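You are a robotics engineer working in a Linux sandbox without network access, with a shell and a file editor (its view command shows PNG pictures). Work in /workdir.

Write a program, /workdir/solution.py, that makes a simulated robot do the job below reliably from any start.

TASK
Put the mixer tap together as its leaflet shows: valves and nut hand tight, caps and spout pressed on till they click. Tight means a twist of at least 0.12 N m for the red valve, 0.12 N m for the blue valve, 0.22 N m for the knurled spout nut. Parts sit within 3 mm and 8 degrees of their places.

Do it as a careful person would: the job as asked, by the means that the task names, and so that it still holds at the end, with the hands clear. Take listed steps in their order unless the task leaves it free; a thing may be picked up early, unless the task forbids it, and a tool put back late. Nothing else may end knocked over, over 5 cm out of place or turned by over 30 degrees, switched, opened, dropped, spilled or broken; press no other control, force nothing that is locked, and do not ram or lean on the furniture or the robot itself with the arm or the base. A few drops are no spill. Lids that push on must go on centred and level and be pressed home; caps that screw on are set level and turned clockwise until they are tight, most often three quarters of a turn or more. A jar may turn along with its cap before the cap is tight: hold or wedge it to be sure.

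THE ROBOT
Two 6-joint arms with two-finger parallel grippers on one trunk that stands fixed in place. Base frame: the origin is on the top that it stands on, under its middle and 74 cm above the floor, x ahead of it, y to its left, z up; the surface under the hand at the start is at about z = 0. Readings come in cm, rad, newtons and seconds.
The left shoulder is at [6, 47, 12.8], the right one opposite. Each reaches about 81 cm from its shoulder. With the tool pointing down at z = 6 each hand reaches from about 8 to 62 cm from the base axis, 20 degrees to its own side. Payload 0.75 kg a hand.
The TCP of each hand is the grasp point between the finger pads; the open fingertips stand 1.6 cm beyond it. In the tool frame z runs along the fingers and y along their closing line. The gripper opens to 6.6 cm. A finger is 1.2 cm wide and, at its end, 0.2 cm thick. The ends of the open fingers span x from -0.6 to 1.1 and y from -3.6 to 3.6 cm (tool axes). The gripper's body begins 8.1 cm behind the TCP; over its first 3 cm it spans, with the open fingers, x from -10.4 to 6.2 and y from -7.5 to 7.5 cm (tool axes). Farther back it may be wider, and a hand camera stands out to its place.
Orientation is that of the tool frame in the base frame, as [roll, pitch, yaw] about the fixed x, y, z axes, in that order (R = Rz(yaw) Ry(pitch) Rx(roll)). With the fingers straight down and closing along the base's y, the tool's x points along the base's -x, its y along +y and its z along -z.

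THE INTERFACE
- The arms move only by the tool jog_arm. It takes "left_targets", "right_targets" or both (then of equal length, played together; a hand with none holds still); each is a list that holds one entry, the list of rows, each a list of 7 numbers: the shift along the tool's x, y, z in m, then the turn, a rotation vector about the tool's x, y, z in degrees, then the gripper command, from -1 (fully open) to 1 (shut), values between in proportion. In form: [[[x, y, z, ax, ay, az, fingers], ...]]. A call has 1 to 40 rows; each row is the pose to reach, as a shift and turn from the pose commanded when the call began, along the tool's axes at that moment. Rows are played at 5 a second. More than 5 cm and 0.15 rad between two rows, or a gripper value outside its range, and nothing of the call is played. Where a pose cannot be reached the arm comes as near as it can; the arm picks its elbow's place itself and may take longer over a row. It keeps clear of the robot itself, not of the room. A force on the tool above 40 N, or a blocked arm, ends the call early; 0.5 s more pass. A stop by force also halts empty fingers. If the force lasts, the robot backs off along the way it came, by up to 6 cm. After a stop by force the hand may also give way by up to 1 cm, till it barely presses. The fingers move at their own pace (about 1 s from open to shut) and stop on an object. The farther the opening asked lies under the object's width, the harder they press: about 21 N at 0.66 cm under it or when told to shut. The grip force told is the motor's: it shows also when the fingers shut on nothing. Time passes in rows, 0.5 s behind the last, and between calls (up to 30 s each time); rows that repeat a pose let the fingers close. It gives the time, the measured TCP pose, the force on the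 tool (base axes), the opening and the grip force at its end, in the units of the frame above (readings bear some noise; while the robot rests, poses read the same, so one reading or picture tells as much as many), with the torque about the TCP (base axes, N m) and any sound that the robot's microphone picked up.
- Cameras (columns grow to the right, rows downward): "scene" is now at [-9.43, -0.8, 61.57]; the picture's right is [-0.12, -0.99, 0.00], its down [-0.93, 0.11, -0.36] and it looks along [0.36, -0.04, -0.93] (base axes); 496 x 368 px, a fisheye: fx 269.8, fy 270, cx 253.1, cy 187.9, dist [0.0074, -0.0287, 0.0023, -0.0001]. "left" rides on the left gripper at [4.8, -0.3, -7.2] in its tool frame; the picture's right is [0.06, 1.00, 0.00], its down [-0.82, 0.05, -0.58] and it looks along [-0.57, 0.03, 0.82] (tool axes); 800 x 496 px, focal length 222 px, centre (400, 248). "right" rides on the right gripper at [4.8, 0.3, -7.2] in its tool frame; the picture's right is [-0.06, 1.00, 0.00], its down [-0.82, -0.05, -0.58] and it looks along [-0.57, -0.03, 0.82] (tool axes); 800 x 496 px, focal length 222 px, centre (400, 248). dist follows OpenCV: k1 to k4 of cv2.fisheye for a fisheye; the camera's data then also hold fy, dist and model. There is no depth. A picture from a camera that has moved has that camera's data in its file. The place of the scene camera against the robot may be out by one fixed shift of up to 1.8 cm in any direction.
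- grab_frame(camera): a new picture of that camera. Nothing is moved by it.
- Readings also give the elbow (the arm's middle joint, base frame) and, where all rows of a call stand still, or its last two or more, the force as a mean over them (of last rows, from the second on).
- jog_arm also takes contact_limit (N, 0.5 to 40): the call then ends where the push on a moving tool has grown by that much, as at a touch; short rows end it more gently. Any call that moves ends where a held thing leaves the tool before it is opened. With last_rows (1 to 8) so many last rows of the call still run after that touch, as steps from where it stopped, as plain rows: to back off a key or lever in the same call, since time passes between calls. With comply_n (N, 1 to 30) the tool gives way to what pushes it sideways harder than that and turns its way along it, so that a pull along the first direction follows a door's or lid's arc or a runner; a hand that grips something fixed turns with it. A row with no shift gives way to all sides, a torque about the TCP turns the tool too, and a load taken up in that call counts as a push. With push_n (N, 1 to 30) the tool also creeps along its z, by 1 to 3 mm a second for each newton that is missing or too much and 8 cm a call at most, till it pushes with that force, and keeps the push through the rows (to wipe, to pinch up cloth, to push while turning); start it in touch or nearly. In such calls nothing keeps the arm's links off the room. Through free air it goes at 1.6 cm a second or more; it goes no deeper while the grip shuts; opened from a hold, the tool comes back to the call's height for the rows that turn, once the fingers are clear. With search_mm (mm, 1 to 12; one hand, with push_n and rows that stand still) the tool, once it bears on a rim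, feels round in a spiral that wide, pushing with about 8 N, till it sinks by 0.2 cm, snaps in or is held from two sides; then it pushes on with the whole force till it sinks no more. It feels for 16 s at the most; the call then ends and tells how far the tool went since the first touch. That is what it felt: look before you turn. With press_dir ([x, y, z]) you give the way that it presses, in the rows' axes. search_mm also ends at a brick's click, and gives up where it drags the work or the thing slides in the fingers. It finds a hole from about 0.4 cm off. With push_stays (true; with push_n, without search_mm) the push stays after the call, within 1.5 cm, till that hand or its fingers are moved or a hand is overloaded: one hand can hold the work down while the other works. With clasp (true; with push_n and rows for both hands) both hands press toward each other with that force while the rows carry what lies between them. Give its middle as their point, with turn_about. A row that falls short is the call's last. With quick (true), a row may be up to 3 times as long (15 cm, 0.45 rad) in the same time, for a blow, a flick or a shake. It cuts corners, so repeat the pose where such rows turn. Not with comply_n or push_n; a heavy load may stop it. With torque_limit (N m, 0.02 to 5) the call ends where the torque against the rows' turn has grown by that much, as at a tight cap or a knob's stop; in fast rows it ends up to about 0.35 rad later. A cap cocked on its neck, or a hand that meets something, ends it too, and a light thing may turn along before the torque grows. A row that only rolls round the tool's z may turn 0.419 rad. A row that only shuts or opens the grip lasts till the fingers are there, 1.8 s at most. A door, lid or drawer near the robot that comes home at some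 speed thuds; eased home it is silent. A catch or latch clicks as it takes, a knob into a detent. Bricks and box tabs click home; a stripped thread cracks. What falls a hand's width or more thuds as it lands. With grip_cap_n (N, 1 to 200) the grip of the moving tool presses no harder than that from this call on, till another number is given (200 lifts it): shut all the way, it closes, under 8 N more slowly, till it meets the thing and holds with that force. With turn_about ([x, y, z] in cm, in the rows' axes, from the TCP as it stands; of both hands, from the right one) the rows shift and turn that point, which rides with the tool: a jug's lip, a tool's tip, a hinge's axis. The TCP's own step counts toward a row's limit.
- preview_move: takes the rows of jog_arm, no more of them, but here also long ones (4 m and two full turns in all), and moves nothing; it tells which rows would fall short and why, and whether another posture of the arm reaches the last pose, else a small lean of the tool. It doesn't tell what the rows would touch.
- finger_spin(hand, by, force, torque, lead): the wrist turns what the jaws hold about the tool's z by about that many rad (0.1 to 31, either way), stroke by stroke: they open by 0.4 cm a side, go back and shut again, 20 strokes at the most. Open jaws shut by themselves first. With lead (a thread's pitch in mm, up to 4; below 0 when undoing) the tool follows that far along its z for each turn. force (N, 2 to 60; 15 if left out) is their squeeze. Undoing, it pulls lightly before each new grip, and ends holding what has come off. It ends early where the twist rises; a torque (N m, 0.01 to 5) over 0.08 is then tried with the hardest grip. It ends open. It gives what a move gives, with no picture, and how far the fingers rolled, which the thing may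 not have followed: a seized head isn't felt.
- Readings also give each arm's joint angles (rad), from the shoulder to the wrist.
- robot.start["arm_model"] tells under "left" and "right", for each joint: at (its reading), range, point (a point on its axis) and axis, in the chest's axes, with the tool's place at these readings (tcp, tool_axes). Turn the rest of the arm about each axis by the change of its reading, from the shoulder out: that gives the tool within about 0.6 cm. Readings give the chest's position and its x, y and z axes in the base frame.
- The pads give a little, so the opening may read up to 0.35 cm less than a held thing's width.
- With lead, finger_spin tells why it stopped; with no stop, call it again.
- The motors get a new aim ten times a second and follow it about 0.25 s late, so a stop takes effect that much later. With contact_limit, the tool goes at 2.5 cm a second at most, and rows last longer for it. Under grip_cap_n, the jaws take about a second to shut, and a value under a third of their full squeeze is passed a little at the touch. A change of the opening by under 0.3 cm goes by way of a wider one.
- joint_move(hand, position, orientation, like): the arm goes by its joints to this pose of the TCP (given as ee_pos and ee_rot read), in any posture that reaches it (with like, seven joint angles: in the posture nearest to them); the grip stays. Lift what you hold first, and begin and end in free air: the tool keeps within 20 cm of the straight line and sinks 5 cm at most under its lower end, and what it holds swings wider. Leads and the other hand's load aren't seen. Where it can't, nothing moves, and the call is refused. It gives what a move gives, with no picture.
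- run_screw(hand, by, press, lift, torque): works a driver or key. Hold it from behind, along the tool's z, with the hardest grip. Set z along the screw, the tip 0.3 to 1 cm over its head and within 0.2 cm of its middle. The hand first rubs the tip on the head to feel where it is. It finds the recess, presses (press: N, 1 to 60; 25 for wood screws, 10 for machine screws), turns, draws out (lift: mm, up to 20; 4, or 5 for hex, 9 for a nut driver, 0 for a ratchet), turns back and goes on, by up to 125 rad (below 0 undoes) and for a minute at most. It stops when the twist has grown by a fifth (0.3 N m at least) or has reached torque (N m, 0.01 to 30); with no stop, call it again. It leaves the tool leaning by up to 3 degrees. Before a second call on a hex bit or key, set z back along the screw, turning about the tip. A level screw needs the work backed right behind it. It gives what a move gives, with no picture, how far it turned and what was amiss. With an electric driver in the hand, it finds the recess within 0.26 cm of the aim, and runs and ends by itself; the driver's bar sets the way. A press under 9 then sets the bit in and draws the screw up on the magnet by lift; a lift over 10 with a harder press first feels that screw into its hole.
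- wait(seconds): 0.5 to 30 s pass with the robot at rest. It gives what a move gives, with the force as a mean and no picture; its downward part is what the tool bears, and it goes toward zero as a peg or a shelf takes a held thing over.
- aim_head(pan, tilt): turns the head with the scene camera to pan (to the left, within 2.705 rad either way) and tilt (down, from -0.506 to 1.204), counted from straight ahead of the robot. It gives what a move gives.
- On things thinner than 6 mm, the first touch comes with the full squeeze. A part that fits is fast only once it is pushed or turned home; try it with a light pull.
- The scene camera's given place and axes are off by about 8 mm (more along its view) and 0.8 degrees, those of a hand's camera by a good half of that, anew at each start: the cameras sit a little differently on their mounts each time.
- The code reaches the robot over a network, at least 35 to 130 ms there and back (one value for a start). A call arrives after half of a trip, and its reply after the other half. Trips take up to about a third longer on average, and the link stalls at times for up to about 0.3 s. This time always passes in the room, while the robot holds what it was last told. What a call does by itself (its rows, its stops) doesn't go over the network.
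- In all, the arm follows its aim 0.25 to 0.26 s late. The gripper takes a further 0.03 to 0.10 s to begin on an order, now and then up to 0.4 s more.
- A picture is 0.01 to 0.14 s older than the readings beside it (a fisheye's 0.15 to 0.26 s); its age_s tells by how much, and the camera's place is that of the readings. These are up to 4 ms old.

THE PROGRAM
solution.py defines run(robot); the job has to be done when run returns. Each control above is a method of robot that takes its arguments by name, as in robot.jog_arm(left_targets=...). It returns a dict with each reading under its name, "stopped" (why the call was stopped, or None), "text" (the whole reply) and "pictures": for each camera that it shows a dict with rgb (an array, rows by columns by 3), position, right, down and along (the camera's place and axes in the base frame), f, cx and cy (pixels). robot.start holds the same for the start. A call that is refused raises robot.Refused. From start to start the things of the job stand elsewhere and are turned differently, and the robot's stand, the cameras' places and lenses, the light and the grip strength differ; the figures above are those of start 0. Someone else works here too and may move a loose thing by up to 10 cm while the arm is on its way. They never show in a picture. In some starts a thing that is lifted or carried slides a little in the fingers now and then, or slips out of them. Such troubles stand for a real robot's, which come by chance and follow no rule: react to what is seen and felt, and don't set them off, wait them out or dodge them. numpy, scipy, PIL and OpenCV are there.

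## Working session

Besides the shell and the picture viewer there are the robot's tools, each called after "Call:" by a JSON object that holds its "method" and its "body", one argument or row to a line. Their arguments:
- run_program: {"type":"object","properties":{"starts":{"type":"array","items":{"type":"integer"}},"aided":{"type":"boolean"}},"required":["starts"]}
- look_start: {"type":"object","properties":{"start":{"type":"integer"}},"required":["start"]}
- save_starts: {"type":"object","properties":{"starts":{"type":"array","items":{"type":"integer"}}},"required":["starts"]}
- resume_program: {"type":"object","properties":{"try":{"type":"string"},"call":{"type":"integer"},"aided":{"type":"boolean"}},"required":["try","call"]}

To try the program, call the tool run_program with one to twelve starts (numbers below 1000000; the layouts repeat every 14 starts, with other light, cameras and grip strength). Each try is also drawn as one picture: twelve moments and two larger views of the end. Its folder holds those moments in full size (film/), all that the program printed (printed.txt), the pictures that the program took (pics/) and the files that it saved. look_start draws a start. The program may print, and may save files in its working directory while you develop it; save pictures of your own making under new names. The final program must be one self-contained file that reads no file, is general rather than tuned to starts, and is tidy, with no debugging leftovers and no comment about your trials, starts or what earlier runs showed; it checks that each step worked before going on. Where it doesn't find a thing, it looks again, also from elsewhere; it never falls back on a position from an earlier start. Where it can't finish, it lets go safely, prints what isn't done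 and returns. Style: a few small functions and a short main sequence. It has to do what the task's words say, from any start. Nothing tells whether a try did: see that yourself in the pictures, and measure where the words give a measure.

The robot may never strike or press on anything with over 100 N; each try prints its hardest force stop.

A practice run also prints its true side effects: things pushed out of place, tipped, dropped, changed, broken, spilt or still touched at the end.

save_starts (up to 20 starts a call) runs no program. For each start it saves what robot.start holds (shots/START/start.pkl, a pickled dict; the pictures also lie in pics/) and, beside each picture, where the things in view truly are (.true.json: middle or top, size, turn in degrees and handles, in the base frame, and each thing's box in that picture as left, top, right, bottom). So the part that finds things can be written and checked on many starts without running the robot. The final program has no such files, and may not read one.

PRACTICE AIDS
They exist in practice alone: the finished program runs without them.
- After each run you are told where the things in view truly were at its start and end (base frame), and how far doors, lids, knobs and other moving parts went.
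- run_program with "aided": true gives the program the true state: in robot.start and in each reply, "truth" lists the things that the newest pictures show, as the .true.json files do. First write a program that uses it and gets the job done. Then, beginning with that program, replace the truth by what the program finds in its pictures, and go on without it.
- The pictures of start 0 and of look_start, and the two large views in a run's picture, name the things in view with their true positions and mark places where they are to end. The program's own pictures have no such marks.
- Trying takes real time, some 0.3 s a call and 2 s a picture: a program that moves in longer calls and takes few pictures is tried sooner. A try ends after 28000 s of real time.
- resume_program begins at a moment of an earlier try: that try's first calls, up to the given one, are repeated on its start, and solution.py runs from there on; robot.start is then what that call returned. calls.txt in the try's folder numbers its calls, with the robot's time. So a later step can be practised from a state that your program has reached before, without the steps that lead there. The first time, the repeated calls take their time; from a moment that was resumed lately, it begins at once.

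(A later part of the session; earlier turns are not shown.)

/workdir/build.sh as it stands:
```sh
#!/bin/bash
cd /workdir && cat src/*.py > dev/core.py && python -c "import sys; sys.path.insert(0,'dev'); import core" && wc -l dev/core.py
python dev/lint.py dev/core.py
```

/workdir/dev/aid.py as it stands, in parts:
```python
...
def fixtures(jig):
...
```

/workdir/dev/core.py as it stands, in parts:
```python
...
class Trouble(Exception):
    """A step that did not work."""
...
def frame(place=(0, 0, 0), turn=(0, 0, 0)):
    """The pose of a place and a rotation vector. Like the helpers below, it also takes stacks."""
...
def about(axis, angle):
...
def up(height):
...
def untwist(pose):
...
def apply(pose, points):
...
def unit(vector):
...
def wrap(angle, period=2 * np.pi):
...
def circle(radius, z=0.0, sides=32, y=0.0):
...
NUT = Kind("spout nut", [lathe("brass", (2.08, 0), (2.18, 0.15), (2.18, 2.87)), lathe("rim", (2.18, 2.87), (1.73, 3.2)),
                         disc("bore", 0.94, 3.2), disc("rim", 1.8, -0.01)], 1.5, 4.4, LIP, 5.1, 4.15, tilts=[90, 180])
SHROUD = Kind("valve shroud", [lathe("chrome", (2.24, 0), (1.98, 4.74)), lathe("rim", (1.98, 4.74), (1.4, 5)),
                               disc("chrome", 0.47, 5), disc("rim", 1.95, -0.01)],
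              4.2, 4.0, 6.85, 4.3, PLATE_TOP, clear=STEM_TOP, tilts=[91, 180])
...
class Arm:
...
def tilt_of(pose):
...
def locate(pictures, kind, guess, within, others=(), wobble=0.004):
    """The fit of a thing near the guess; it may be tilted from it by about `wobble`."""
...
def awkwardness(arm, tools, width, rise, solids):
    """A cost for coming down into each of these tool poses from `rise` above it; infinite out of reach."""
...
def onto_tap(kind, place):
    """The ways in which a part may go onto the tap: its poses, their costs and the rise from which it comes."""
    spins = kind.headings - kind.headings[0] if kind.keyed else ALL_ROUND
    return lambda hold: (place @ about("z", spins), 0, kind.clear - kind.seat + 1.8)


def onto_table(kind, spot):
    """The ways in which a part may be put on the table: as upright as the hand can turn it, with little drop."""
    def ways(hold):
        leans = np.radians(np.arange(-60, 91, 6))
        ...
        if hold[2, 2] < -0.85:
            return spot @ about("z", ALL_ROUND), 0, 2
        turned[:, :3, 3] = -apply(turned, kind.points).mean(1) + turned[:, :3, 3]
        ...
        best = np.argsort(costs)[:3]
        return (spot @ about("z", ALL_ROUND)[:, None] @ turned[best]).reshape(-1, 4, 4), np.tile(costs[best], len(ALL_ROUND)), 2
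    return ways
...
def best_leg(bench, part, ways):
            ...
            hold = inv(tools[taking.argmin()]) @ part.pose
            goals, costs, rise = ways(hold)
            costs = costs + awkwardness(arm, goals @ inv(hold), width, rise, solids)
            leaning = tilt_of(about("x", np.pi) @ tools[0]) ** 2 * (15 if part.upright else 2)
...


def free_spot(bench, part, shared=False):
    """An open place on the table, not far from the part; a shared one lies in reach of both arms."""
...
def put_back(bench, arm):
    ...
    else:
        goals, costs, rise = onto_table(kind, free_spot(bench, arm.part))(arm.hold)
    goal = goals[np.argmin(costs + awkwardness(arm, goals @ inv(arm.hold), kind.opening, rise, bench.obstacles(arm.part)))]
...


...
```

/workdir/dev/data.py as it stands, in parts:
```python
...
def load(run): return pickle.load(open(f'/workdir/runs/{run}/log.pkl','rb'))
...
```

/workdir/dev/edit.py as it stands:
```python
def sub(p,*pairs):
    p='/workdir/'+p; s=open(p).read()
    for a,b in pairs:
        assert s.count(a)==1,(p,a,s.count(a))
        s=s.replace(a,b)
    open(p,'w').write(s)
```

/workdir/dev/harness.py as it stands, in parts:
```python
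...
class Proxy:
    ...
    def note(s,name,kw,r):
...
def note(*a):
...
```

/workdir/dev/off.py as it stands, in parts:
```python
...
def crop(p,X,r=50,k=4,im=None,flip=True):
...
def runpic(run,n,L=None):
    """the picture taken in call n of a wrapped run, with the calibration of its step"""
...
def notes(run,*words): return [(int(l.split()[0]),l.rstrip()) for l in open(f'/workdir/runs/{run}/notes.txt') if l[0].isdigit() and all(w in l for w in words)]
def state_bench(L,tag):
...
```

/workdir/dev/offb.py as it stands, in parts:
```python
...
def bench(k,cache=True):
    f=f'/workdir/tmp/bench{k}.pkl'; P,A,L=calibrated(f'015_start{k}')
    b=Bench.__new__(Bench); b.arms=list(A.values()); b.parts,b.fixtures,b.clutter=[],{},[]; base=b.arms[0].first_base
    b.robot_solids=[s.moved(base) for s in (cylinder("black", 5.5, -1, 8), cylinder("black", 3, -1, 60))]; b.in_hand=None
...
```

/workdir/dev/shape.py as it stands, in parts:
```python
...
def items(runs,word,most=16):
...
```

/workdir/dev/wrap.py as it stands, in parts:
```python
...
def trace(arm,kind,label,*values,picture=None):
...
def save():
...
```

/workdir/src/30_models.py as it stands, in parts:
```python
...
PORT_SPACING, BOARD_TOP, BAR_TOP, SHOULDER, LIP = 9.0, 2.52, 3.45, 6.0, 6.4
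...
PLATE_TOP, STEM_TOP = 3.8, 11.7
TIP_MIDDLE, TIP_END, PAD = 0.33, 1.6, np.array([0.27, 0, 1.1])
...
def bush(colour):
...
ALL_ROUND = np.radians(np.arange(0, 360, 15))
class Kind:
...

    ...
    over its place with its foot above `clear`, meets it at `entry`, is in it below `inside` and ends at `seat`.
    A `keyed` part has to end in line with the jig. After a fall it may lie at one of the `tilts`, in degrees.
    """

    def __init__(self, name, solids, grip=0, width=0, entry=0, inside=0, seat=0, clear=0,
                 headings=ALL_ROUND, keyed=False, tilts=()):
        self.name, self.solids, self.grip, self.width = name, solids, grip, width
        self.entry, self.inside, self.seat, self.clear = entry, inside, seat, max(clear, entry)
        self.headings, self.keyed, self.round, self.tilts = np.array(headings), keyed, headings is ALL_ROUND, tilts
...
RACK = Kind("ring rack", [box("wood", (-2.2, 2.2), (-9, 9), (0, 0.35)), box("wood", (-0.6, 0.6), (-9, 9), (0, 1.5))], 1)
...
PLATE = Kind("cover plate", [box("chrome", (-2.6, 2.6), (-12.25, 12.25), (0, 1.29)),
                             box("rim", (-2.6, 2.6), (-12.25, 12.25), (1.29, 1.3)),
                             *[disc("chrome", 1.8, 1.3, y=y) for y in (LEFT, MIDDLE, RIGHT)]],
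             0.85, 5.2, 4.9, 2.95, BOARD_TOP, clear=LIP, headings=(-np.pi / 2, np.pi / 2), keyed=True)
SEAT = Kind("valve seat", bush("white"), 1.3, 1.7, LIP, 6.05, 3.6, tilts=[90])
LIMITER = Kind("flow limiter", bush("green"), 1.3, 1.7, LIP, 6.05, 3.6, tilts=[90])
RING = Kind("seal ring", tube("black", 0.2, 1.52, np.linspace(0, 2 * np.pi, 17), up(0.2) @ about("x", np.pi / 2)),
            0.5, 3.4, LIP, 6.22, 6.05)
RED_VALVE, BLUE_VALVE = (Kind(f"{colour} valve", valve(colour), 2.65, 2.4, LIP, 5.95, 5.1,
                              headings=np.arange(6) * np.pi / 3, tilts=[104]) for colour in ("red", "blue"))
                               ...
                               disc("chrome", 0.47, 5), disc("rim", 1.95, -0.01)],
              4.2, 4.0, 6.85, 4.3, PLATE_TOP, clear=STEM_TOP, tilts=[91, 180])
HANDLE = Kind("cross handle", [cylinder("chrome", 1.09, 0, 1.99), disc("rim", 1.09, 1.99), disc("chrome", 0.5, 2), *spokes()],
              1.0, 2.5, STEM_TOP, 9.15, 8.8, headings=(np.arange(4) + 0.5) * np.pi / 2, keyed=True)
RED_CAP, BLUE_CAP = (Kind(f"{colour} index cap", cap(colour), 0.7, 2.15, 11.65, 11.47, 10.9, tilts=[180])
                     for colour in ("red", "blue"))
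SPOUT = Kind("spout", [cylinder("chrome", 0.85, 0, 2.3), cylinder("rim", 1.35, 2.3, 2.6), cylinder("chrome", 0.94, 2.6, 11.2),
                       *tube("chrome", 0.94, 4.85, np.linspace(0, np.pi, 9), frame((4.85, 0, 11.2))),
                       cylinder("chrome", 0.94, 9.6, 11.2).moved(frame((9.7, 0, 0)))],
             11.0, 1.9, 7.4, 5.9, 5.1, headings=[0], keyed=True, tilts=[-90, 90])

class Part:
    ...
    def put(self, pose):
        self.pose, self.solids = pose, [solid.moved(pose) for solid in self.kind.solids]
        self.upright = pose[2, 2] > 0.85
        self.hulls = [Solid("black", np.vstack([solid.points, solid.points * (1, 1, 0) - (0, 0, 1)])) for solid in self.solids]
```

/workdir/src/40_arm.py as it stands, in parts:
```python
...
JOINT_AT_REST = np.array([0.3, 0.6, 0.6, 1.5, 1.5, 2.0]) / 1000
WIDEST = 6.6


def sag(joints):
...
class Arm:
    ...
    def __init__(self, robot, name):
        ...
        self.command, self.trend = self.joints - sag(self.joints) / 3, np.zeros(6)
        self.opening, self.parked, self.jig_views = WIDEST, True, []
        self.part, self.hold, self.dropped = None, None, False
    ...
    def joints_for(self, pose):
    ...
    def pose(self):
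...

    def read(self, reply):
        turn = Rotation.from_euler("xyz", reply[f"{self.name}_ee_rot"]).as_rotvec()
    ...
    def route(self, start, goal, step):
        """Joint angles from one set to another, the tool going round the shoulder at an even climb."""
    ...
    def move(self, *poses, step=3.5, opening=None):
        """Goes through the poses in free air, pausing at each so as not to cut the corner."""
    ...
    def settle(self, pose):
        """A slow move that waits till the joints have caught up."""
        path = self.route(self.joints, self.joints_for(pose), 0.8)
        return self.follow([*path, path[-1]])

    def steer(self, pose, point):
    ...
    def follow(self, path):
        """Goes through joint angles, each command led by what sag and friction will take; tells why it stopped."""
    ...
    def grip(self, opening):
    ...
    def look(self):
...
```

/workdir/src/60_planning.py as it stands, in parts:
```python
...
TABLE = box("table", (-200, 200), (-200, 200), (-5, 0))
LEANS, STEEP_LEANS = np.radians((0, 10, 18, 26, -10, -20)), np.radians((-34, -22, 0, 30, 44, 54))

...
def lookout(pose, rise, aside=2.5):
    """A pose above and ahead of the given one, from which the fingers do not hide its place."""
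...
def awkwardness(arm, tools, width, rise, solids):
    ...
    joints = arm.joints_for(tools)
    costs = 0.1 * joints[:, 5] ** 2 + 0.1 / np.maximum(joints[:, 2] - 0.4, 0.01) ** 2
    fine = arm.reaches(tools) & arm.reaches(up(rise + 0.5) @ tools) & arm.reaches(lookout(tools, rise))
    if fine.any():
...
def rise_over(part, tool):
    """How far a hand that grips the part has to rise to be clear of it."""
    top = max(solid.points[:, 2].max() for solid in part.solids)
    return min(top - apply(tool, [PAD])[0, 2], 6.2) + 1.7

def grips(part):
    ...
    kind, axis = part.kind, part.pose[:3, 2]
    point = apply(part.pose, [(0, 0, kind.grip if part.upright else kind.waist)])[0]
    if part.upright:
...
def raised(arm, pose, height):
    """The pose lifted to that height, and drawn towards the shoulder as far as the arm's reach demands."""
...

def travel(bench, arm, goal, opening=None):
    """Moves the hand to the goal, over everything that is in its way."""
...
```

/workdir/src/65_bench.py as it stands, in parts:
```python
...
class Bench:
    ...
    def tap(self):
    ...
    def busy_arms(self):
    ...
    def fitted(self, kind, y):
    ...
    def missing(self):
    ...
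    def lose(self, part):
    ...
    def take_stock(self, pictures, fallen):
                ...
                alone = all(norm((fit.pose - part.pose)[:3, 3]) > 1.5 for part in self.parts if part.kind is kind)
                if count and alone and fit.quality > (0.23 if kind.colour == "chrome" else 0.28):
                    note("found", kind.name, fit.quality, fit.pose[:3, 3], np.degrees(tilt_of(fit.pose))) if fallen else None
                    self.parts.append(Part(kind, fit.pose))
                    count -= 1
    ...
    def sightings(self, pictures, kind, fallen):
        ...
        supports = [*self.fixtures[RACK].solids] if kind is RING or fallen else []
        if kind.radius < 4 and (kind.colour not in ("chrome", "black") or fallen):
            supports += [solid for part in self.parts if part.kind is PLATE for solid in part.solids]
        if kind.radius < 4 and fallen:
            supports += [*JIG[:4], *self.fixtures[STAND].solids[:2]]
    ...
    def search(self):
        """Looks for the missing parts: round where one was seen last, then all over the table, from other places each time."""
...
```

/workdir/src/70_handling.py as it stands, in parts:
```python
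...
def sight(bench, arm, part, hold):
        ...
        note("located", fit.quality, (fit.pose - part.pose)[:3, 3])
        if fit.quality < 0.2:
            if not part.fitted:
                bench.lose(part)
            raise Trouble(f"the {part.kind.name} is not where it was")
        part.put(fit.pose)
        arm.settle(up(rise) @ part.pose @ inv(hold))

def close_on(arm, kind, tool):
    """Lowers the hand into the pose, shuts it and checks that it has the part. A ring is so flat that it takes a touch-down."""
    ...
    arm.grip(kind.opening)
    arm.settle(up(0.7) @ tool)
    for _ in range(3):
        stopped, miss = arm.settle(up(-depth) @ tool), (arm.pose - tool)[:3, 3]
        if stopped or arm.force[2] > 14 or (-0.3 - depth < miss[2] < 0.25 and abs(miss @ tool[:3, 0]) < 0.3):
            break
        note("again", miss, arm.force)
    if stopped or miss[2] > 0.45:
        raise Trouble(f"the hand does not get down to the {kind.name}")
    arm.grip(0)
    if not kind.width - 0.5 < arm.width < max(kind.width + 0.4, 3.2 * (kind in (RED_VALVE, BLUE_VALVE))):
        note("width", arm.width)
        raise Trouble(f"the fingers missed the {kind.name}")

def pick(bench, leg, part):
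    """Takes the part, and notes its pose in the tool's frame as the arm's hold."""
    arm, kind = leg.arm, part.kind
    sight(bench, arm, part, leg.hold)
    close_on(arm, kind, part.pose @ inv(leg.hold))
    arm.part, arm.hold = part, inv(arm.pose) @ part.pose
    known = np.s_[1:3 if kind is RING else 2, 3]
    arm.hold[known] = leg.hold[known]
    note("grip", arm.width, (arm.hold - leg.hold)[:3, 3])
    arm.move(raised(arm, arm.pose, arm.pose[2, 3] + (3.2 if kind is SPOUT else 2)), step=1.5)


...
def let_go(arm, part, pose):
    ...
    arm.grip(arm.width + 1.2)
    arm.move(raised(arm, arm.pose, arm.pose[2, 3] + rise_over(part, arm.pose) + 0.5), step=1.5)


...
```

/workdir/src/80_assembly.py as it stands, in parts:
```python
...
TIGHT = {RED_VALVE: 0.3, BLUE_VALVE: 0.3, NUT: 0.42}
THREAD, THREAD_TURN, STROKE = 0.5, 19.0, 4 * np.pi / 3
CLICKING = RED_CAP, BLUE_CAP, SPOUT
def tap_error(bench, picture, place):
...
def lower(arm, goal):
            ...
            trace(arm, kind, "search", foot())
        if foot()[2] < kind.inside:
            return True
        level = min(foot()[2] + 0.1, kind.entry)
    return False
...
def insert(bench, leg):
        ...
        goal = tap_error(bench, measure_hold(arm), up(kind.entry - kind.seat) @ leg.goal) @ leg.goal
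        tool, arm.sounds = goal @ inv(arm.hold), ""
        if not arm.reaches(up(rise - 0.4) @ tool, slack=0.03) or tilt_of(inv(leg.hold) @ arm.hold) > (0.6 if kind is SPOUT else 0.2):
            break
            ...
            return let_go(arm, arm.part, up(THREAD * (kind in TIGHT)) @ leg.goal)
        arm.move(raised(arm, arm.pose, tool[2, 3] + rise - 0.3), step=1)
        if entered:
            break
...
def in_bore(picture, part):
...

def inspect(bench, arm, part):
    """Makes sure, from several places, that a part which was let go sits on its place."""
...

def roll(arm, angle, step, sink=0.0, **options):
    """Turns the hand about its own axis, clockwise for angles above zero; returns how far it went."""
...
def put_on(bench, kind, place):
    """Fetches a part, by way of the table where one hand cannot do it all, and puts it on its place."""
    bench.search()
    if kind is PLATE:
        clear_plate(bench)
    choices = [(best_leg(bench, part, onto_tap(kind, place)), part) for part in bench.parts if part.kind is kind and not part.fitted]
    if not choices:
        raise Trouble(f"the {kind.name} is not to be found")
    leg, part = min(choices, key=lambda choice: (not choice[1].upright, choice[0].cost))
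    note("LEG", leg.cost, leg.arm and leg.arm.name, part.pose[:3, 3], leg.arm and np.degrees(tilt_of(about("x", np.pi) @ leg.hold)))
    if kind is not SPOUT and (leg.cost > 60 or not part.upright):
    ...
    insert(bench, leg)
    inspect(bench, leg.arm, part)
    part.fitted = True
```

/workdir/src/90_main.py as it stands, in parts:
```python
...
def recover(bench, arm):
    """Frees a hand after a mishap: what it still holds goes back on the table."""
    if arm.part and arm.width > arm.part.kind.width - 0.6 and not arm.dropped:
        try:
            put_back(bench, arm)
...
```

View /workdir/tmp/a.png

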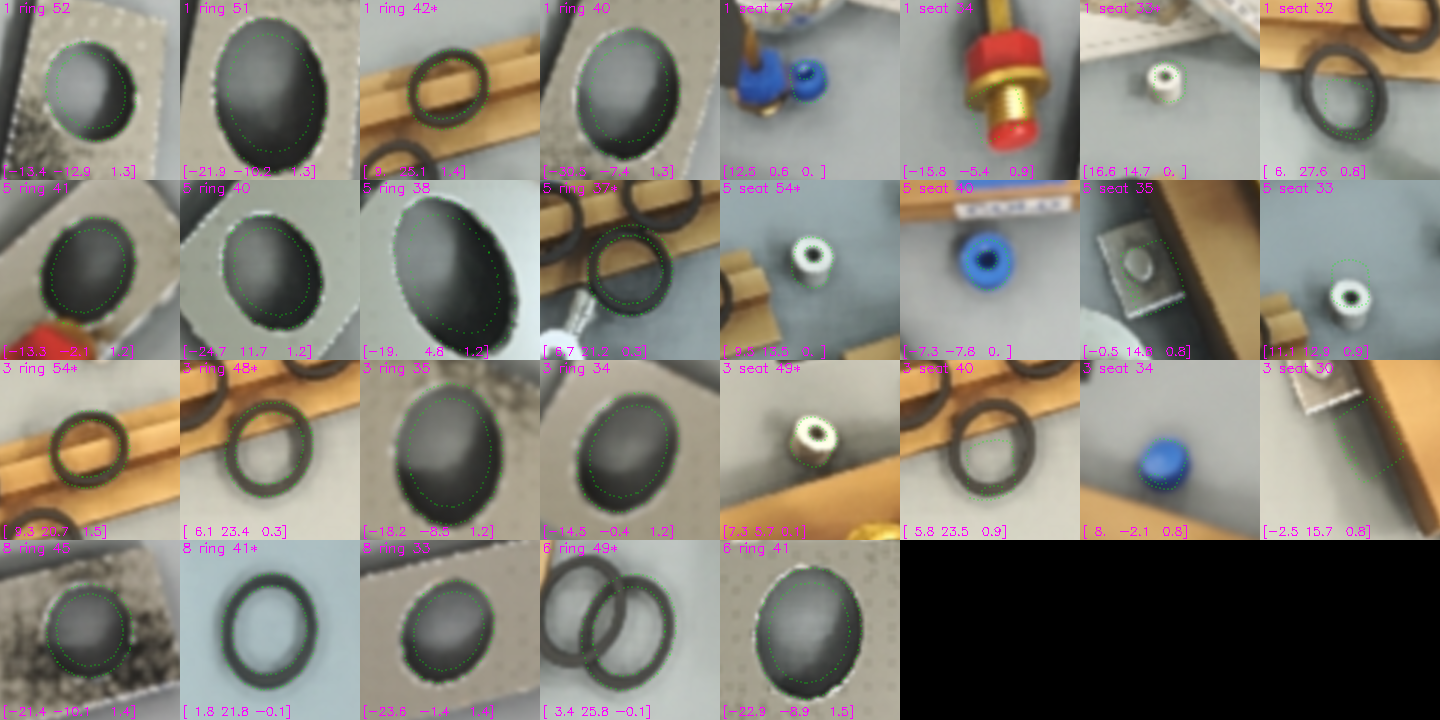

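```bash
cd /workdir/dev; export OMP_NUM_THREADS=1 OPENBLAS_NUM_THREADS=1; cp -r ../src ../tmp/src018; python - <<'E'
from edit import sub
sub('src/30_models.py',
('''    A `keyed` part has to end in line with the jig. After a fall it may lie at one of the `tilts`, in degrees.
    """

    def __init__(self, name, solids, grip=0, width=0, entry=0, inside=0, seat=0, clear=0,
                 headings=ALL_ROUND, keyed=False, tilts=()):
        self.name, self.solids, self.grip, self.width = name, solids, grip, width''',
'''    A `keyed` part has to end in line with the jig. After a fall it may lie at one of the `tilts`, in degrees.
    A fit of its edges is believed from the quality `sure` on.
    """

    def __init__(self, name, solids, grip=0, width=0, entry=0, inside=0, seat=0, clear=0,
                 headings=ALL_ROUND, keyed=False, tilts=(), sure=0.33):
        self.name, self.solids, self.grip, self.width, self.sure = name, solids, grip, width, sure'''),
('headings=(-np.pi / 2, np.pi / 2), keyed=True)','headings=(-np.pi / 2, np.pi / 2), keyed=True, sure=0.25)'),
('bush("white"), 1.3, 1.7, LIP, 6.05, 3.6, tilts=[90])','bush("white"), 1.35, 1.7, LIP, 6.28, 3.6, tilts=[90], sure=0.36)'),
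('bush("green"), 1.3, 1.7, LIP, 6.05, 3.6','bush("green"), 1.35, 1.7, LIP, 6.28, 3.6'),
('clear=STEM_TOP, tilts=[91, 180])','clear=STEM_TOP, tilts=[91, 180], sure=0.27)'),
('* np.pi / 2, keyed=True)\nRED_CAP','* np.pi / 2, keyed=True, sure=0.24)\nRED_CAP'),
('keyed=True, tilts=[-90, 90])','keyed=True, tilts=[-90, 90], sure=0.23)'),
('self.upright = pose[2, 2] > 0.85','self.upright = pose[2, 2] > 0.97'))
sub('src/40_arm.py',
('self.opening, self.parked, self.jig_views = WIDEST, True, []','self.opening, self.parked, self.jig_views, self.failures = WIDEST, True, [], []'),
('''        """A slow move that waits till the joints have caught up."""
        path = self.route(self.joints, self.joints_for(pose), 0.8)
        return self.follow([*path, path[-1]])
''','''        """A slow move that waits till the joints have caught up. A hand that pressed on something rises in several goes."""
        for _ in range(3):
            path = self.route(self.joints, self.joints_for(pose), 0.8)
            stopped = self.follow([*path, path[-1]])
            if stopped or self.pose[2, 3] > pose[2, 3] - 0.5:
                break
        return stopped
'''),
('''    def read(self, reply):''','''    def body_gap(self, poses):
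        """How far the hand stays from the zone round the arm's foot that the robot keeps it out of."""
        foot = apply(self.base, [(*self.shoulder[:2], 2)])
        return (norm(apply(poses, KEEP_OUT[:, :3]) - foot, axis=-1) - KEEP_OUT[:, 3]).min(-1)

    def read(self, reply):'''),
('WIDEST = 6.6\n','''WIDEST = 6.6
KEEP_OUT = np.array([(0, 3.3, -2.5, 14.9), (0, -3.3, -2.5, 14.9), (0, 3.4, -8.2, 16.8), (0, -3.4, -8.2, 16.8), (-5.8, 0, -17.2, 19.1)])
'''))
sub('src/60_planning.py',
('np.radians((0, 10, 18, 26, -10, -20)), np','np.radians((0, 10, 18, 26, 36, -10, -20, -30)), np'),
('''    costs = 0.1 * joints[:, 5] ** 2 + 0.1 / np.maximum(joints[:, 2] - 0.4, 0.01) ** 2
''','''    costs = 0.1 * joints[:, 5] ** 2 + 0.1 / np.maximum(joints[:, 2] - 0.4, 0.01) ** 2 + 8 * np.maximum(1.5 - arm.body_gap(tools), 0) ** 2
    for failed in arm.failures:
        costs += 12 * np.exp(-norm(untwist(inv(failed) @ tools) / (4, 4, 4, 0.3, 0.3, 0.3), axis=1) ** 2)
'''),
('return min(top - apply(tool, [PAD])[0, 2], 6.2) + 1.7','return np.clip(top - apply(tool, [PAD])[0, 2], 0.3, 6.2) + 1.7'),
('kind.grip if part.upright else kind.waist)])[0]','kind.grip if axis[2] > 0.7 else kind.waist)])[0]'),
('''def travel(bench''','''def lift(arm, rise):
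    stopped = arm.settle(raised(arm, arm.pose, arm.pose[2, 3] + rise))
    if stopped:
        raise Trouble(f"the {arm.name} hand cannot rise: {stopped}")


def travel(bench'''))
sub('src/65_bench.py',
('fit.quality > (0.23 if kind.colour == "chrome" else 0.28)','fit.quality > kind.sure'),
('''        if kind.radius < 4 and (kind.colour not in ("chrome", "black") or fallen):
            supports += [solid for part in self.parts if part.kind is PLATE for solid in part.solids]
''','''        for part in self.parts:
            if part.kind is PLATE and kind.radius < 4 and (part.fitted or kind.colour not in ("chrome", "black")):
                supports += part.solids
'''),
('''                    note("found", kind.name, fit.quality, fit.pose[:3, 3], np.degrees(tilt_of(fit.pose))) if fallen else None
''','''                    note("found", kind.name, fit.quality, fit.pose[:3, 3], np.degrees(tilt_of(fit.pose)))
'''))
sub('src/70_handling.py',
('if fit.quality < 0.2:','if fit.quality < 0.8 * part.kind.sure:'),
('''    arm.settle(up(0.7) @ tool)
    for _ in range(3):
        stopped, miss''','''    for _ in range(4):
        arm.settle(up(0.7) @ tool)
        stopped, miss'''),
('''        if stopped or arm.force[2] > 14 or (-0.3 - depth < miss[2] < 0.25 and abs(miss @ tool[:3, 0]) < 0.3):
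            break
        note("again", miss, arm.force)
''','''        note("down", miss, arm.force)
        if stopped or arm.force[2] > 14 or (-0.25 - depth < miss[2] < 0.25 and abs(miss @ tool[:3, 0]) < 0.3):
            break
'''),
('''    arm.grip(0)
    if not kind.width - 0.5 < arm.width < max(kind.width + 0.4, 3.2 * (kind in (RED_VALVE, BLUE_VALVE))):
        note("width", arm.width)
''','''    arm.grip(0)
    note("width", arm.width)
    if not kind.width - 0.5 < arm.width < max(kind.width + 0.4, 3.2 * (kind in (RED_VALVE, BLUE_VALVE))):
'''),
('''    """Takes the part, and notes its pose in the tool's frame as the arm's hold."""
''','''    """Takes the part, and notes its pose in the tool's frame as the arm's hold; along some axes the fingers centre it."""
'''),
('''    close_on(arm, kind, part.pose @ inv(leg.hold))
    arm.part, arm.hold = part, inv(arm.pose) @ part.pose
    known = np.s_[1:3 if kind is RING else 2, 3]
    arm.hold[known] = leg.hold[known]
    note("grip", arm.width, (arm.hold - leg.hold)[:3, 3])
    arm.move(raised(arm, arm.pose, arm.pose[2, 3] + (3.2 if kind is SPOUT else 2)), step=1.5)
''','''    off_rail_end = 0.03 * (bench.fixtures[RACK].pose - part.pose)[:3, 3] * (1, 1, 0) * (kind is RING and 1 < part.pose[2, 3] < 2)
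    close_on(arm, kind, frame(off_rail_end) @ part.pose @ inv(leg.hold))
    arm.part, arm.hold, arm.sounds = part, inv(arm.pose) @ part.pose, ""
    centred = {RING: [1, 2], HANDLE: [0, 1]}.get(kind, [1])
    arm.hold[centred, 3] = leg.hold[centred, 3]
    note("grip", arm.width, (arm.hold - leg.hold)[:3, 3])
    lift(arm, 3.2 if kind is SPOUT else 2)
'''),
('''    arm.move(raised(arm, arm.pose, arm.pose[2, 3] + rise_over(part, arm.pose) + 0.5), step=1.5)
''','''    lift(arm, rise_over(part, arm.pose) + 0.5)
'''))
s=open('/workdir/src/80_assembly.py').read()
a=s.index('def inspect('); b=s.index('def roll(')
s=s[:a]+'''def hanging_poses(kind, pose, cocked):
    """Poses in which a part may hang over its place: at any height from there to where it enters, upright or cocked."""
    lowest = kind.entry - 0.6 if kind in (SEAT, LIMITER) else pose[2, 3]
    heights = np.linspace(lowest, kind.entry, 2 if kind.entry - lowest < 1 else 3) - pose[2, 3]
    turns = [(0, 0, 0), (0, 0, np.pi / 4), *circle(0.35, sides=6)] if cocked else [(0, 0, 0)]
    return [up(height) @ pose @ frame((0, 0, kind.waist), turn) @ up(-kind.waist) for height in heights for turn in turns]


def inspect(bench, arm, kind, place):
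    """Looks, from several places, for a part that left the hand over its place; tells whether it is fitted."""
    part, pictures, above, hidden = Part(kind, up(THREAD * (kind in TIGHT)) @ place), [], arm.pose, kind in (SEAT, LIMITER)
    for rise, asides in (0, (-2.5, 3.5)), (1.5, (4.5, -1)):
        for aside in asides:
            arm.move(raised(arm, lookout(above, rise, aside), 0))
            pictures.append(arm.look())
            pictures[-1].pose = inv(tap_error(bench, pictures[-1], part.pose)) @ pictures[-1].pose
        fit = max((locate(pictures, kind, pose, 0.3, bench.tap(), 0.08 if rise else 0.05) for pose in hanging_poses(kind, part.pose, rise > 0)),
                  key=lambda fit: fit.quality)
        miss, seen = untwist(inv(part.pose) @ fit.pose), fit.quality > (0.45 if hidden else 0.22)
        trace(arm, kind, "seen", fit.quality, miss * (1, 1, 1, 57, 57, 57))
        if hidden:
            part.fitted = any(in_bore(picture, part) for picture in pictures[1:3])
        elif kind in CLICKING:
            part.fitted = seen and "snap" in arm.sounds
        else:
            askew = abs(wrap(miss[5], 2 * np.pi / len(kind.headings))) * kind.keyed
            part.fitted = seen and norm(miss[:2]) < 0.3 and abs(miss[2]) < 0.45 and norm(miss[3:5]) < 0.1 and askew < 0.1
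        if part.fitted:
            break
    if part.fitted or seen:
        bench.parts.append(part if part.fitted else Part(kind, fit.pose))
    return part.fitted


'''+s[b:]
open('/workdir/src/80_assembly.py','w').write(s)
sub('src/80_assembly.py',
('''        if foot()[2] < kind.inside:
            return True''','''        if foot()[2] < kind.inside and (kind not in (RED_CAP, BLUE_CAP) or norm(foot()[:2]) < 0.15):
            return True'''),
('level = min(foot()[2] + 0.1, kind.entry)','level = min(max(foot()[2], kind.inside) + 0.1, kind.entry)'),
('''        tool, arm.sounds = goal @ inv(arm.hold), ""
''','''        tool = goal @ inv(arm.hold)
'''),
('''        arm.move(raised(arm, arm.pose, tool[2, 3] + rise - 0.3), step=1)
''','''        lift(arm, tool[2, 3] + rise - 0.3 - arm.pose[2, 3])
'''),
('''    """Fetches a part, by way of the table where one hand cannot do it all, and puts it on its place."""
    bench.search()
''','''    """Fetches a part, by way of the table where one hand cannot do it all, and puts it on its place.

    One that got lost over its place is first looked for there.
    """
    for arm in bench.busy_arms():
        if kind in bench.missing() and norm((arm.pose - place)[:2, 3]) < 6 and inspect(bench, arm, kind, place):
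            return
    bench.search()
'''),
('''    inspect(bench, leg.arm, part)
    part.fitted = True
''','''    bench.lose(part)
    if not inspect(bench, leg.arm, kind, leg.goal):
        raise Trouble(f"the {kind.name} does not sit on its place")
'''))
sub('src/90_main.py',
('''    """Frees a hand after a mishap: what it still holds goes back on the table."""
''','''    """Frees a hand after a mishap: what it still holds goes back on the table."""
    arm.failures.append(arm.pose)
'''))
E
cd ..; ./build.sh; cat dev/lint.py | head -30; rm -f tmp/bench*.pkl; cd dev; sed -i 's/b.arms=list(A.values());/b.arms=list(A.values()); [setattr(a,"failures",[]) for a in b.arms];/' offb.py;  (timeout 550 python offp.py 0 2 6 7 13 > ../tmp/a1.txt 2>&1 & timeout 550 python offp.py 1 3 5 10 12 > ../tmp/a2.txt 2>&1; wait); grep -v found ../tmp/a1.txt ../tmp/a2.txt -h; grep -h found ../tmp/a1.txt ../tmp/a2.txt | awk '{k=$2" "$3; for(i=4;i<=NF;i++) if($i ~ /^0\.[0-9]+$/){ if(!(k in m)||$i<m[k]) m[k]=$i; break}; n[k]++} END{for(k in m) print k,n[k],m[k]}'
```

```text
1543 dev/core.py
import symtable,builtins,sys,ast,re
src=open(sys.argv[1]).read(); top=symtable.symtable(src,'x','exec'); known={s.get_name() for s in top.get_symbols() if s.is_assigned() or s.is_imported() or s.is_namespace()}
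def walk(t):
    for s in t.get_symbols():
        if s.is_global() and s.is_referenced() and s.get_name() not in known|set(dir(builtins))|{'note','trace'}: print('undefined',s.get_name(),'in',t.get_name())
    for c in t.get_children(): walk(c)
walk(top)
for n in known-{'run'}:
    if len(re.findall(r'\b%s\b'%n,src))<2: print('unused global',n)
0 ate:r1/0 eat:l18/0 eat:r18/10 ter:r18/0 ing:l7/10 ing:l11/10 ing:none[ 9. 19.]>l14/0[-12.   7.] r1/0 lve:l0/0 lve:r0/0 nut:r1/0 oud:l0/0 oud:l5/30 dle:l0/0 dle:r1/10 cap:r2/10 cap:r0/0 out:r1/0 5s
2 ate:r1/0 eat:r18/10 eat:r18/10 ter:r18/10 ing:l11/0 ing:none[ 9. 19.]>l11/0[-12.  12.] r1/0 ing:none[ 9. 31.]>l11/0[-12.  12.] r1/0 lve:r1/0 lve:r0/0 nut:r0/0 oud:l1/0 oud:r0/0 dle:l1/0 dle:r4/26 cap:r1/10 cap:r8/30 out:r1/0 6s
6 ate:r7/20 eat:r19/10 eat:r19/26 ter:l19/18 ing:l6/0 ing:l10/10 ing:none[ 9. 19.]>l9/10[-23.  10.] r1/0 lve:r2/18 lve:r1/0 nut:r1/0 oud:l0/0 oud:r0/0 dle:l0/0 dle:r1/10 cap:r3/10 cap:r1/0 out:r1/0 4s
7 ate:r1/0 eat:r18/10 eat:r18/10 ter:r19/18 ing:l9/0 ing:none[ 9. 25.]>l11/0[-21.   5.] r1/0 ing:none[ 9. 31.]>l12/0[-21.   5.] r1/0 lve:r1/10 lve:r0/0 nut:r0/0 oud:r1/10 oud:none[ 0. 32.]>l0/0[-22.   5.] r0/0 dle:l1/10 dle:r1/0 cap:r1/10 cap:r1/10 out:r1/0 6s
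13 ate:r1/0 eat:l19/18 eat:r18/10 ter:l19/18 ing:l9/0 ing:l12/10 ing:none[ 9. 24.]>l10/0[-20.   6.] r1/0 lve:r3/20 lve:r0/0 nut:r1/0 oud:l1/0 oud:r0/0 dle:l1/0 dle:r2/18 cap:r3/20 cap:r1/10 out:r1/10 6s
1 ate:>r0/0[-23.   0.] r1/0 eat:l18/18 eat:l23/30 ter:l19/18 ing:l12/0 ing:l14/10 ing:none[ 9. 19.]>l16/0[-12.   3.] r1/0 lve:l1/0 lve:r3/26 nut:r1/0 oud:l1/0 oud:none[ 0. 23.]>l0/0[-13.   3.] r0/0 dle:l1/10 dle:none[-22.  28.]>l0/0[-22.   9.] r1/0 cap:r3/20 cap:r1/0 out:r1/10 6s
3 ate:r1/0 eat:l18/18 eat:r19/26 ter:r18/0 ing:l9/0 ing:l13/10 ing:none[ 9. 32.]>l11/0[-18.   0.] r1/0 lve:r2/18 lve:r0/0 nut:r1/0 oud:l0/0 oud:r0/0 dle:l1/0 dle:none[-8. 28.]>l0/0[-15.   7.] r1/0 cap:r3/20 cap:r1/0 out:r1/10 5s
5 ate:r1/0 eat:l18/10 eat:r22/36 ter:l20/26 ing:l13/0 ing:l15/10 ing:none[ 9. 19.]>l14/0[-12.   5.] r1/0 lve:l1/0 lve:r4/26 nut:r1/0 oud:l0/0 oud:none[-3. 19.]>l0/0[-13.   6.] r0/0 dle:l1/0 dle:none[-2. 32.]>l0/0[-13.   6.] r1/0 cap:r3/20 cap:r0/0 out:r1/10 4s
Traceback (most recent call last):
  File "/workdir/dev/offp.py", line 16, in <module>
    leg,part=min([(best_leg(b,p,onto_tap(kind,place)),p) for p in b.parts if p.kind is kind and not p.fitted],key=lambda c:c[0].cost)
             ~~~^^^^^^^^^^^^^^^^^^^^^^^^^^^^^^^^^^^^^^^^^^^^^^^^^^^^^^^^^^^^^^^^^^^^^^^^^^^^^^^^^^^^^^^^^^^^^^^^^^^^^^^^^^^^^^^^^^^^^
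ValueError: min() iterable argument is empty
valve seat 18 0.36
blue valve 9 0.41
seal ring 27 0.35
spout 0.41 1 0.09
spout 0.34 1 0.06
spout 0.35 2 0.04
red index 9 0.46
spout 0.27 1 0.04
valve shroud 18 0.29
spout 0.37 2 0.05
cover plate 9 0.35
spout 0.38 1 0.0
cross handle 18 0.3
red valve 9 0.33
spout 0.39 1 0.1
spout nut 9 0.43
blue index 9 0.5
flow limiter 8 0.49
```

```bash
cd /workdir/dev; export OMP_NUM_THREADS=1 OPENBLAS_NUM_THREADS=1; python - <<'E'
from edit import sub
sub('src/65_bench.py',('fit.quality > kind.sure:','fit.quality > kind.sure * (1 if fallen else 0.8):'))
sub('src/60_planning.py',
('''    """The ways in which a part may go onto the tap: its poses, their costs and the rise from which it comes."""
    spins = kind.headings - kind.headings[0] if kind.keyed else ALL_ROUND
    return lambda hold: (place @ about("z", spins), 0, kind.clear - kind.seat + 1.8)
''','''    """The ways in which a part may go onto the tap: its poses, their costs, and how far above them the hand stops and starts."""
    spins = kind.headings - kind.headings[0] if kind.keyed else ALL_ROUND
    return lambda hold: (place @ about("z", spins), 0, max(kind.inside - kind.seat - 0.4, 0), kind.clear - kind.seat + 1.8)
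'''),
('return spot @ about("z", ALL_ROUND), 0, 2','return spot @ about("z", ALL_ROUND), 0, 0, 2'),
('np.tile(costs[best], len(ALL_ROUND)), 2','np.tile(costs[best], len(ALL_ROUND)), 0, 2'),
('''            goals, costs, rise = ways(hold)
            costs = costs + awkwardness(arm, goals @ inv(hold), width, rise, solids)''','''            goals, costs, low, high = ways(hold)
            costs = costs + awkwardness(arm, up(low) @ goals @ inv(hold), width, high - low, solids)'''))
sub('src/70_handling.py',('goals, costs, rise = onto_table(kind, free_spot(bench, arm.part))(arm.hold)','goals, costs, _, rise = onto_table(kind, free_spot(bench, arm.part))(arm.hold)'))
sub('src/80_assembly.py',
('''    for rise, asides in (0, (-2.5, 3.5)), (1.5, (4.5, -1)):
''','''    overhead = (above @ arm.mount - place)[:3, 3] @ unit(above[:3, 0] * (1, 1, 0))
    for rise, asides in (0, (-2.5, overhead - 1.5)), (1.5, (overhead - 0.5, -1)):
'''))
E
cd ..; ./build.sh; cd dev; cat > offe.py <<'E'
"""offline: the inspection's fit for the NEXT part on a place that is still empty, and for the part that is there"""
from off import *
from core import *
import collections
C.note=lambda *a:None
NEXT={'seat':(SEAT,RING),'limiter':(LIMITER,RING),'ring':(RING,RED_VALVE),'ring+0':(RING,NUT),'valve':(RED_VALVE,SHROUD),'shroud':(SHROUD,HANDLE),'handle':(HANDLE,RED_CAP),'nut':(NUT,SPOUT),'plate':(PLATE,LIMITER)}
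R=collections.defaultdict(list)
for run in sys.argv[1:]:
    L=load(run); tags=[s['tag'] for s in L['states']]
    for tag,after in zip(tags,tags[1:]):
        key=tag if tag in NEXT else tag[:-2]
        if key not in NEXT or after=='end': continue
        ns=[n for n,l in notes(run,tag+': tap')][-2:]; b=state_bench(L,after); y=float(tag[-2:]); kind=NEXT[key][1]
        P=[runpic(run,n,L) for n in ns]; place=frame((0,y,kind.seat))@about('z',np.pi*(kind is SPOUT)); part=Part(kind,up(THREAD*(kind in TIGHT))@place)
        for p in P: p.pose=inv(tap_error(b,p,part.pose))@p.pose
        F=[locate(P,kind,T,.3,b.tap(),.08) for T in hanging_poses(kind,part.pose,True)]; f=max(F,key=lambda f:f.quality); m=untwist(inv(part.pose)@f.pose)
        R[kind.name].append('%.0f%s'%(100*f.quality,'P'*bool(norm(m[:2])<.3 and abs(m[2])<.45 and norm(m[3:5])<.1)+('B' if kind is LIMITER and in_bore(P[1],part) else '')))
for k,v in R.items(): print(k,*v)
E
(timeout 550 python offe.py 018_start3 018_start7 018_start9 > ../tmp/a1.txt 2>&1 & timeout 550 python offe.py 018_start10 018_start15 018_start25 > ../tmp/a2.txt 2>&1; wait); cat ../tmp/a1.txt ../tmp/a2.txt; cat ../runs/01[78]*/notes.txt | grep " seen " | sed 's/[0-9]* [0-9]*s \([a-z]*\)[-+0-9]*: seen/\1/' | python -c "
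import sys,collections,numpy as np
D=collections.defaultdict(list)
for l in sys.stdin: w=l.split(); D[w[0]].append(float(w[1]))
for k,v in D.items(): print(k,len(v),np.sort(v)[:8],np.median(v))"
```

```text
1544 dev/core.py
flow limiter 25B 24B 20
seal ring 23 21 21 19 20 23 31 29 29
red valve 22 19 16 17 17 25
spout nut 29 20 25
valve shroud 22 26 27 28P 33 37P
spout 16P 21 23
cross handle 16 14 14P 14 15 17
red index cap 38 33 32 34 32P 35
flow limiter 26B 26 28
seal ring 25 21 22 22P 30 30 21 22 31
red valve 25P 17 22 19 19 22
spout nut 20 28 26
valve shroud 27 28 38 25 26 30
spout 18 16P 16P
cross handle 16 14 18 18 19 17
red index cap 32 35 40 34P 37P 28Traceback (most recent call last):
  File "<string>", line 4, in <module>
    for l in sys.stdin: w=l.split(); D[w[0]].append(float(w[1]))
                                                    ~~~~~^^^^^^
ValueError: could not convert string to float: '[0.58'
```

```bash
cd /workdir/dev; export OMP_NUM_THREADS=1 OPENBLAS_NUM_THREADS=1; cat ../runs/018*/notes.txt | grep " seen " | sed 's/[0-9]* [0-9]*s \([a-z]*\)[-+0-9]*: seen/\1/' | python -c "
import sys,collections,numpy as np
D=collections.defaultdict(list)
for l in sys.stdin: w=l.split(); D[w[0]].append(float(w[1]))
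for k,v in D.items(): print(k,len(v),np.sort(v)[:10],np.median(v))"
cat > t.py <<'E'
from off import *
from core import *
out=[]; C.note=lambda *a:out.append(a)
rows=[]
for k in (3,7,9,10,15,25,0,2):
    run=f'018_start{k}'; L=load(run); tags=[s['tag'] for s in L['states']]; row=[]
    for tag,kind,y in (('plate+0',LIMITER,0),('limiter+0',LIMITER,0),('seat+9',SEAT,9),('seat-9',SEAT,-9)):
        n=[n for n,l in notes(run,tag+': tap')][-1]; b=state_bench(L,'seat+9'); p=runpic(run,n,L); part=Part(kind,frame((0,y,3.6))); p.pose=inv(tap_error(b,p,part.pose))@p.pose
        in_bore(p,part); im=crop(p,(0,y,5.7),26,3); cv2.putText(im,'%.2f %.2f'%out[-1][1:],(2,12),0,.45,(255,0,255));  cv2.putText(im,str((p.pose[:3,3]-(0,y,0)).round(1)),(2,150),0,.4,(255,0,255)); row.append(im)
    rows.append(np.vstack(row))
save('a',np.hstack(rows))
E
python t.py
```

```text
plate 13 [0.44 0.49 0.49 0.51 0.51 0.51 0.52 0.53 0.55 0.55] 0.52
ring 24 [0.31 0.33 0.35 0.36 0.37 0.37 0.39 0.39 0.4  0.4 ] 0.41
valve 16 [0.3  0.44 0.48 0.51 0.53 0.55 0.57 0.58 0.58 0.59] 0.58
nut 8 [0.45 0.5  0.51 0.52 0.57 0.58 0.58 0.58] 0.5449999999999999
shroud 16 [0.39 0.45 0.46 0.5  0.5  0.51 0.52 0.52 0.53 0.54] 0.525
handle 23 [0.29 0.3  0.31 0.31 0.31 0.31 0.32 0.32 0.33 0.33] 0.34
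cap 13 [0.43 0.45 0.46 0.46 0.47 0.5  0.51 0.53 0.53 0.54] 0.51
spout 6 [0.23 0.34 0.35 0.38 0.39 0.47] 0.365
```

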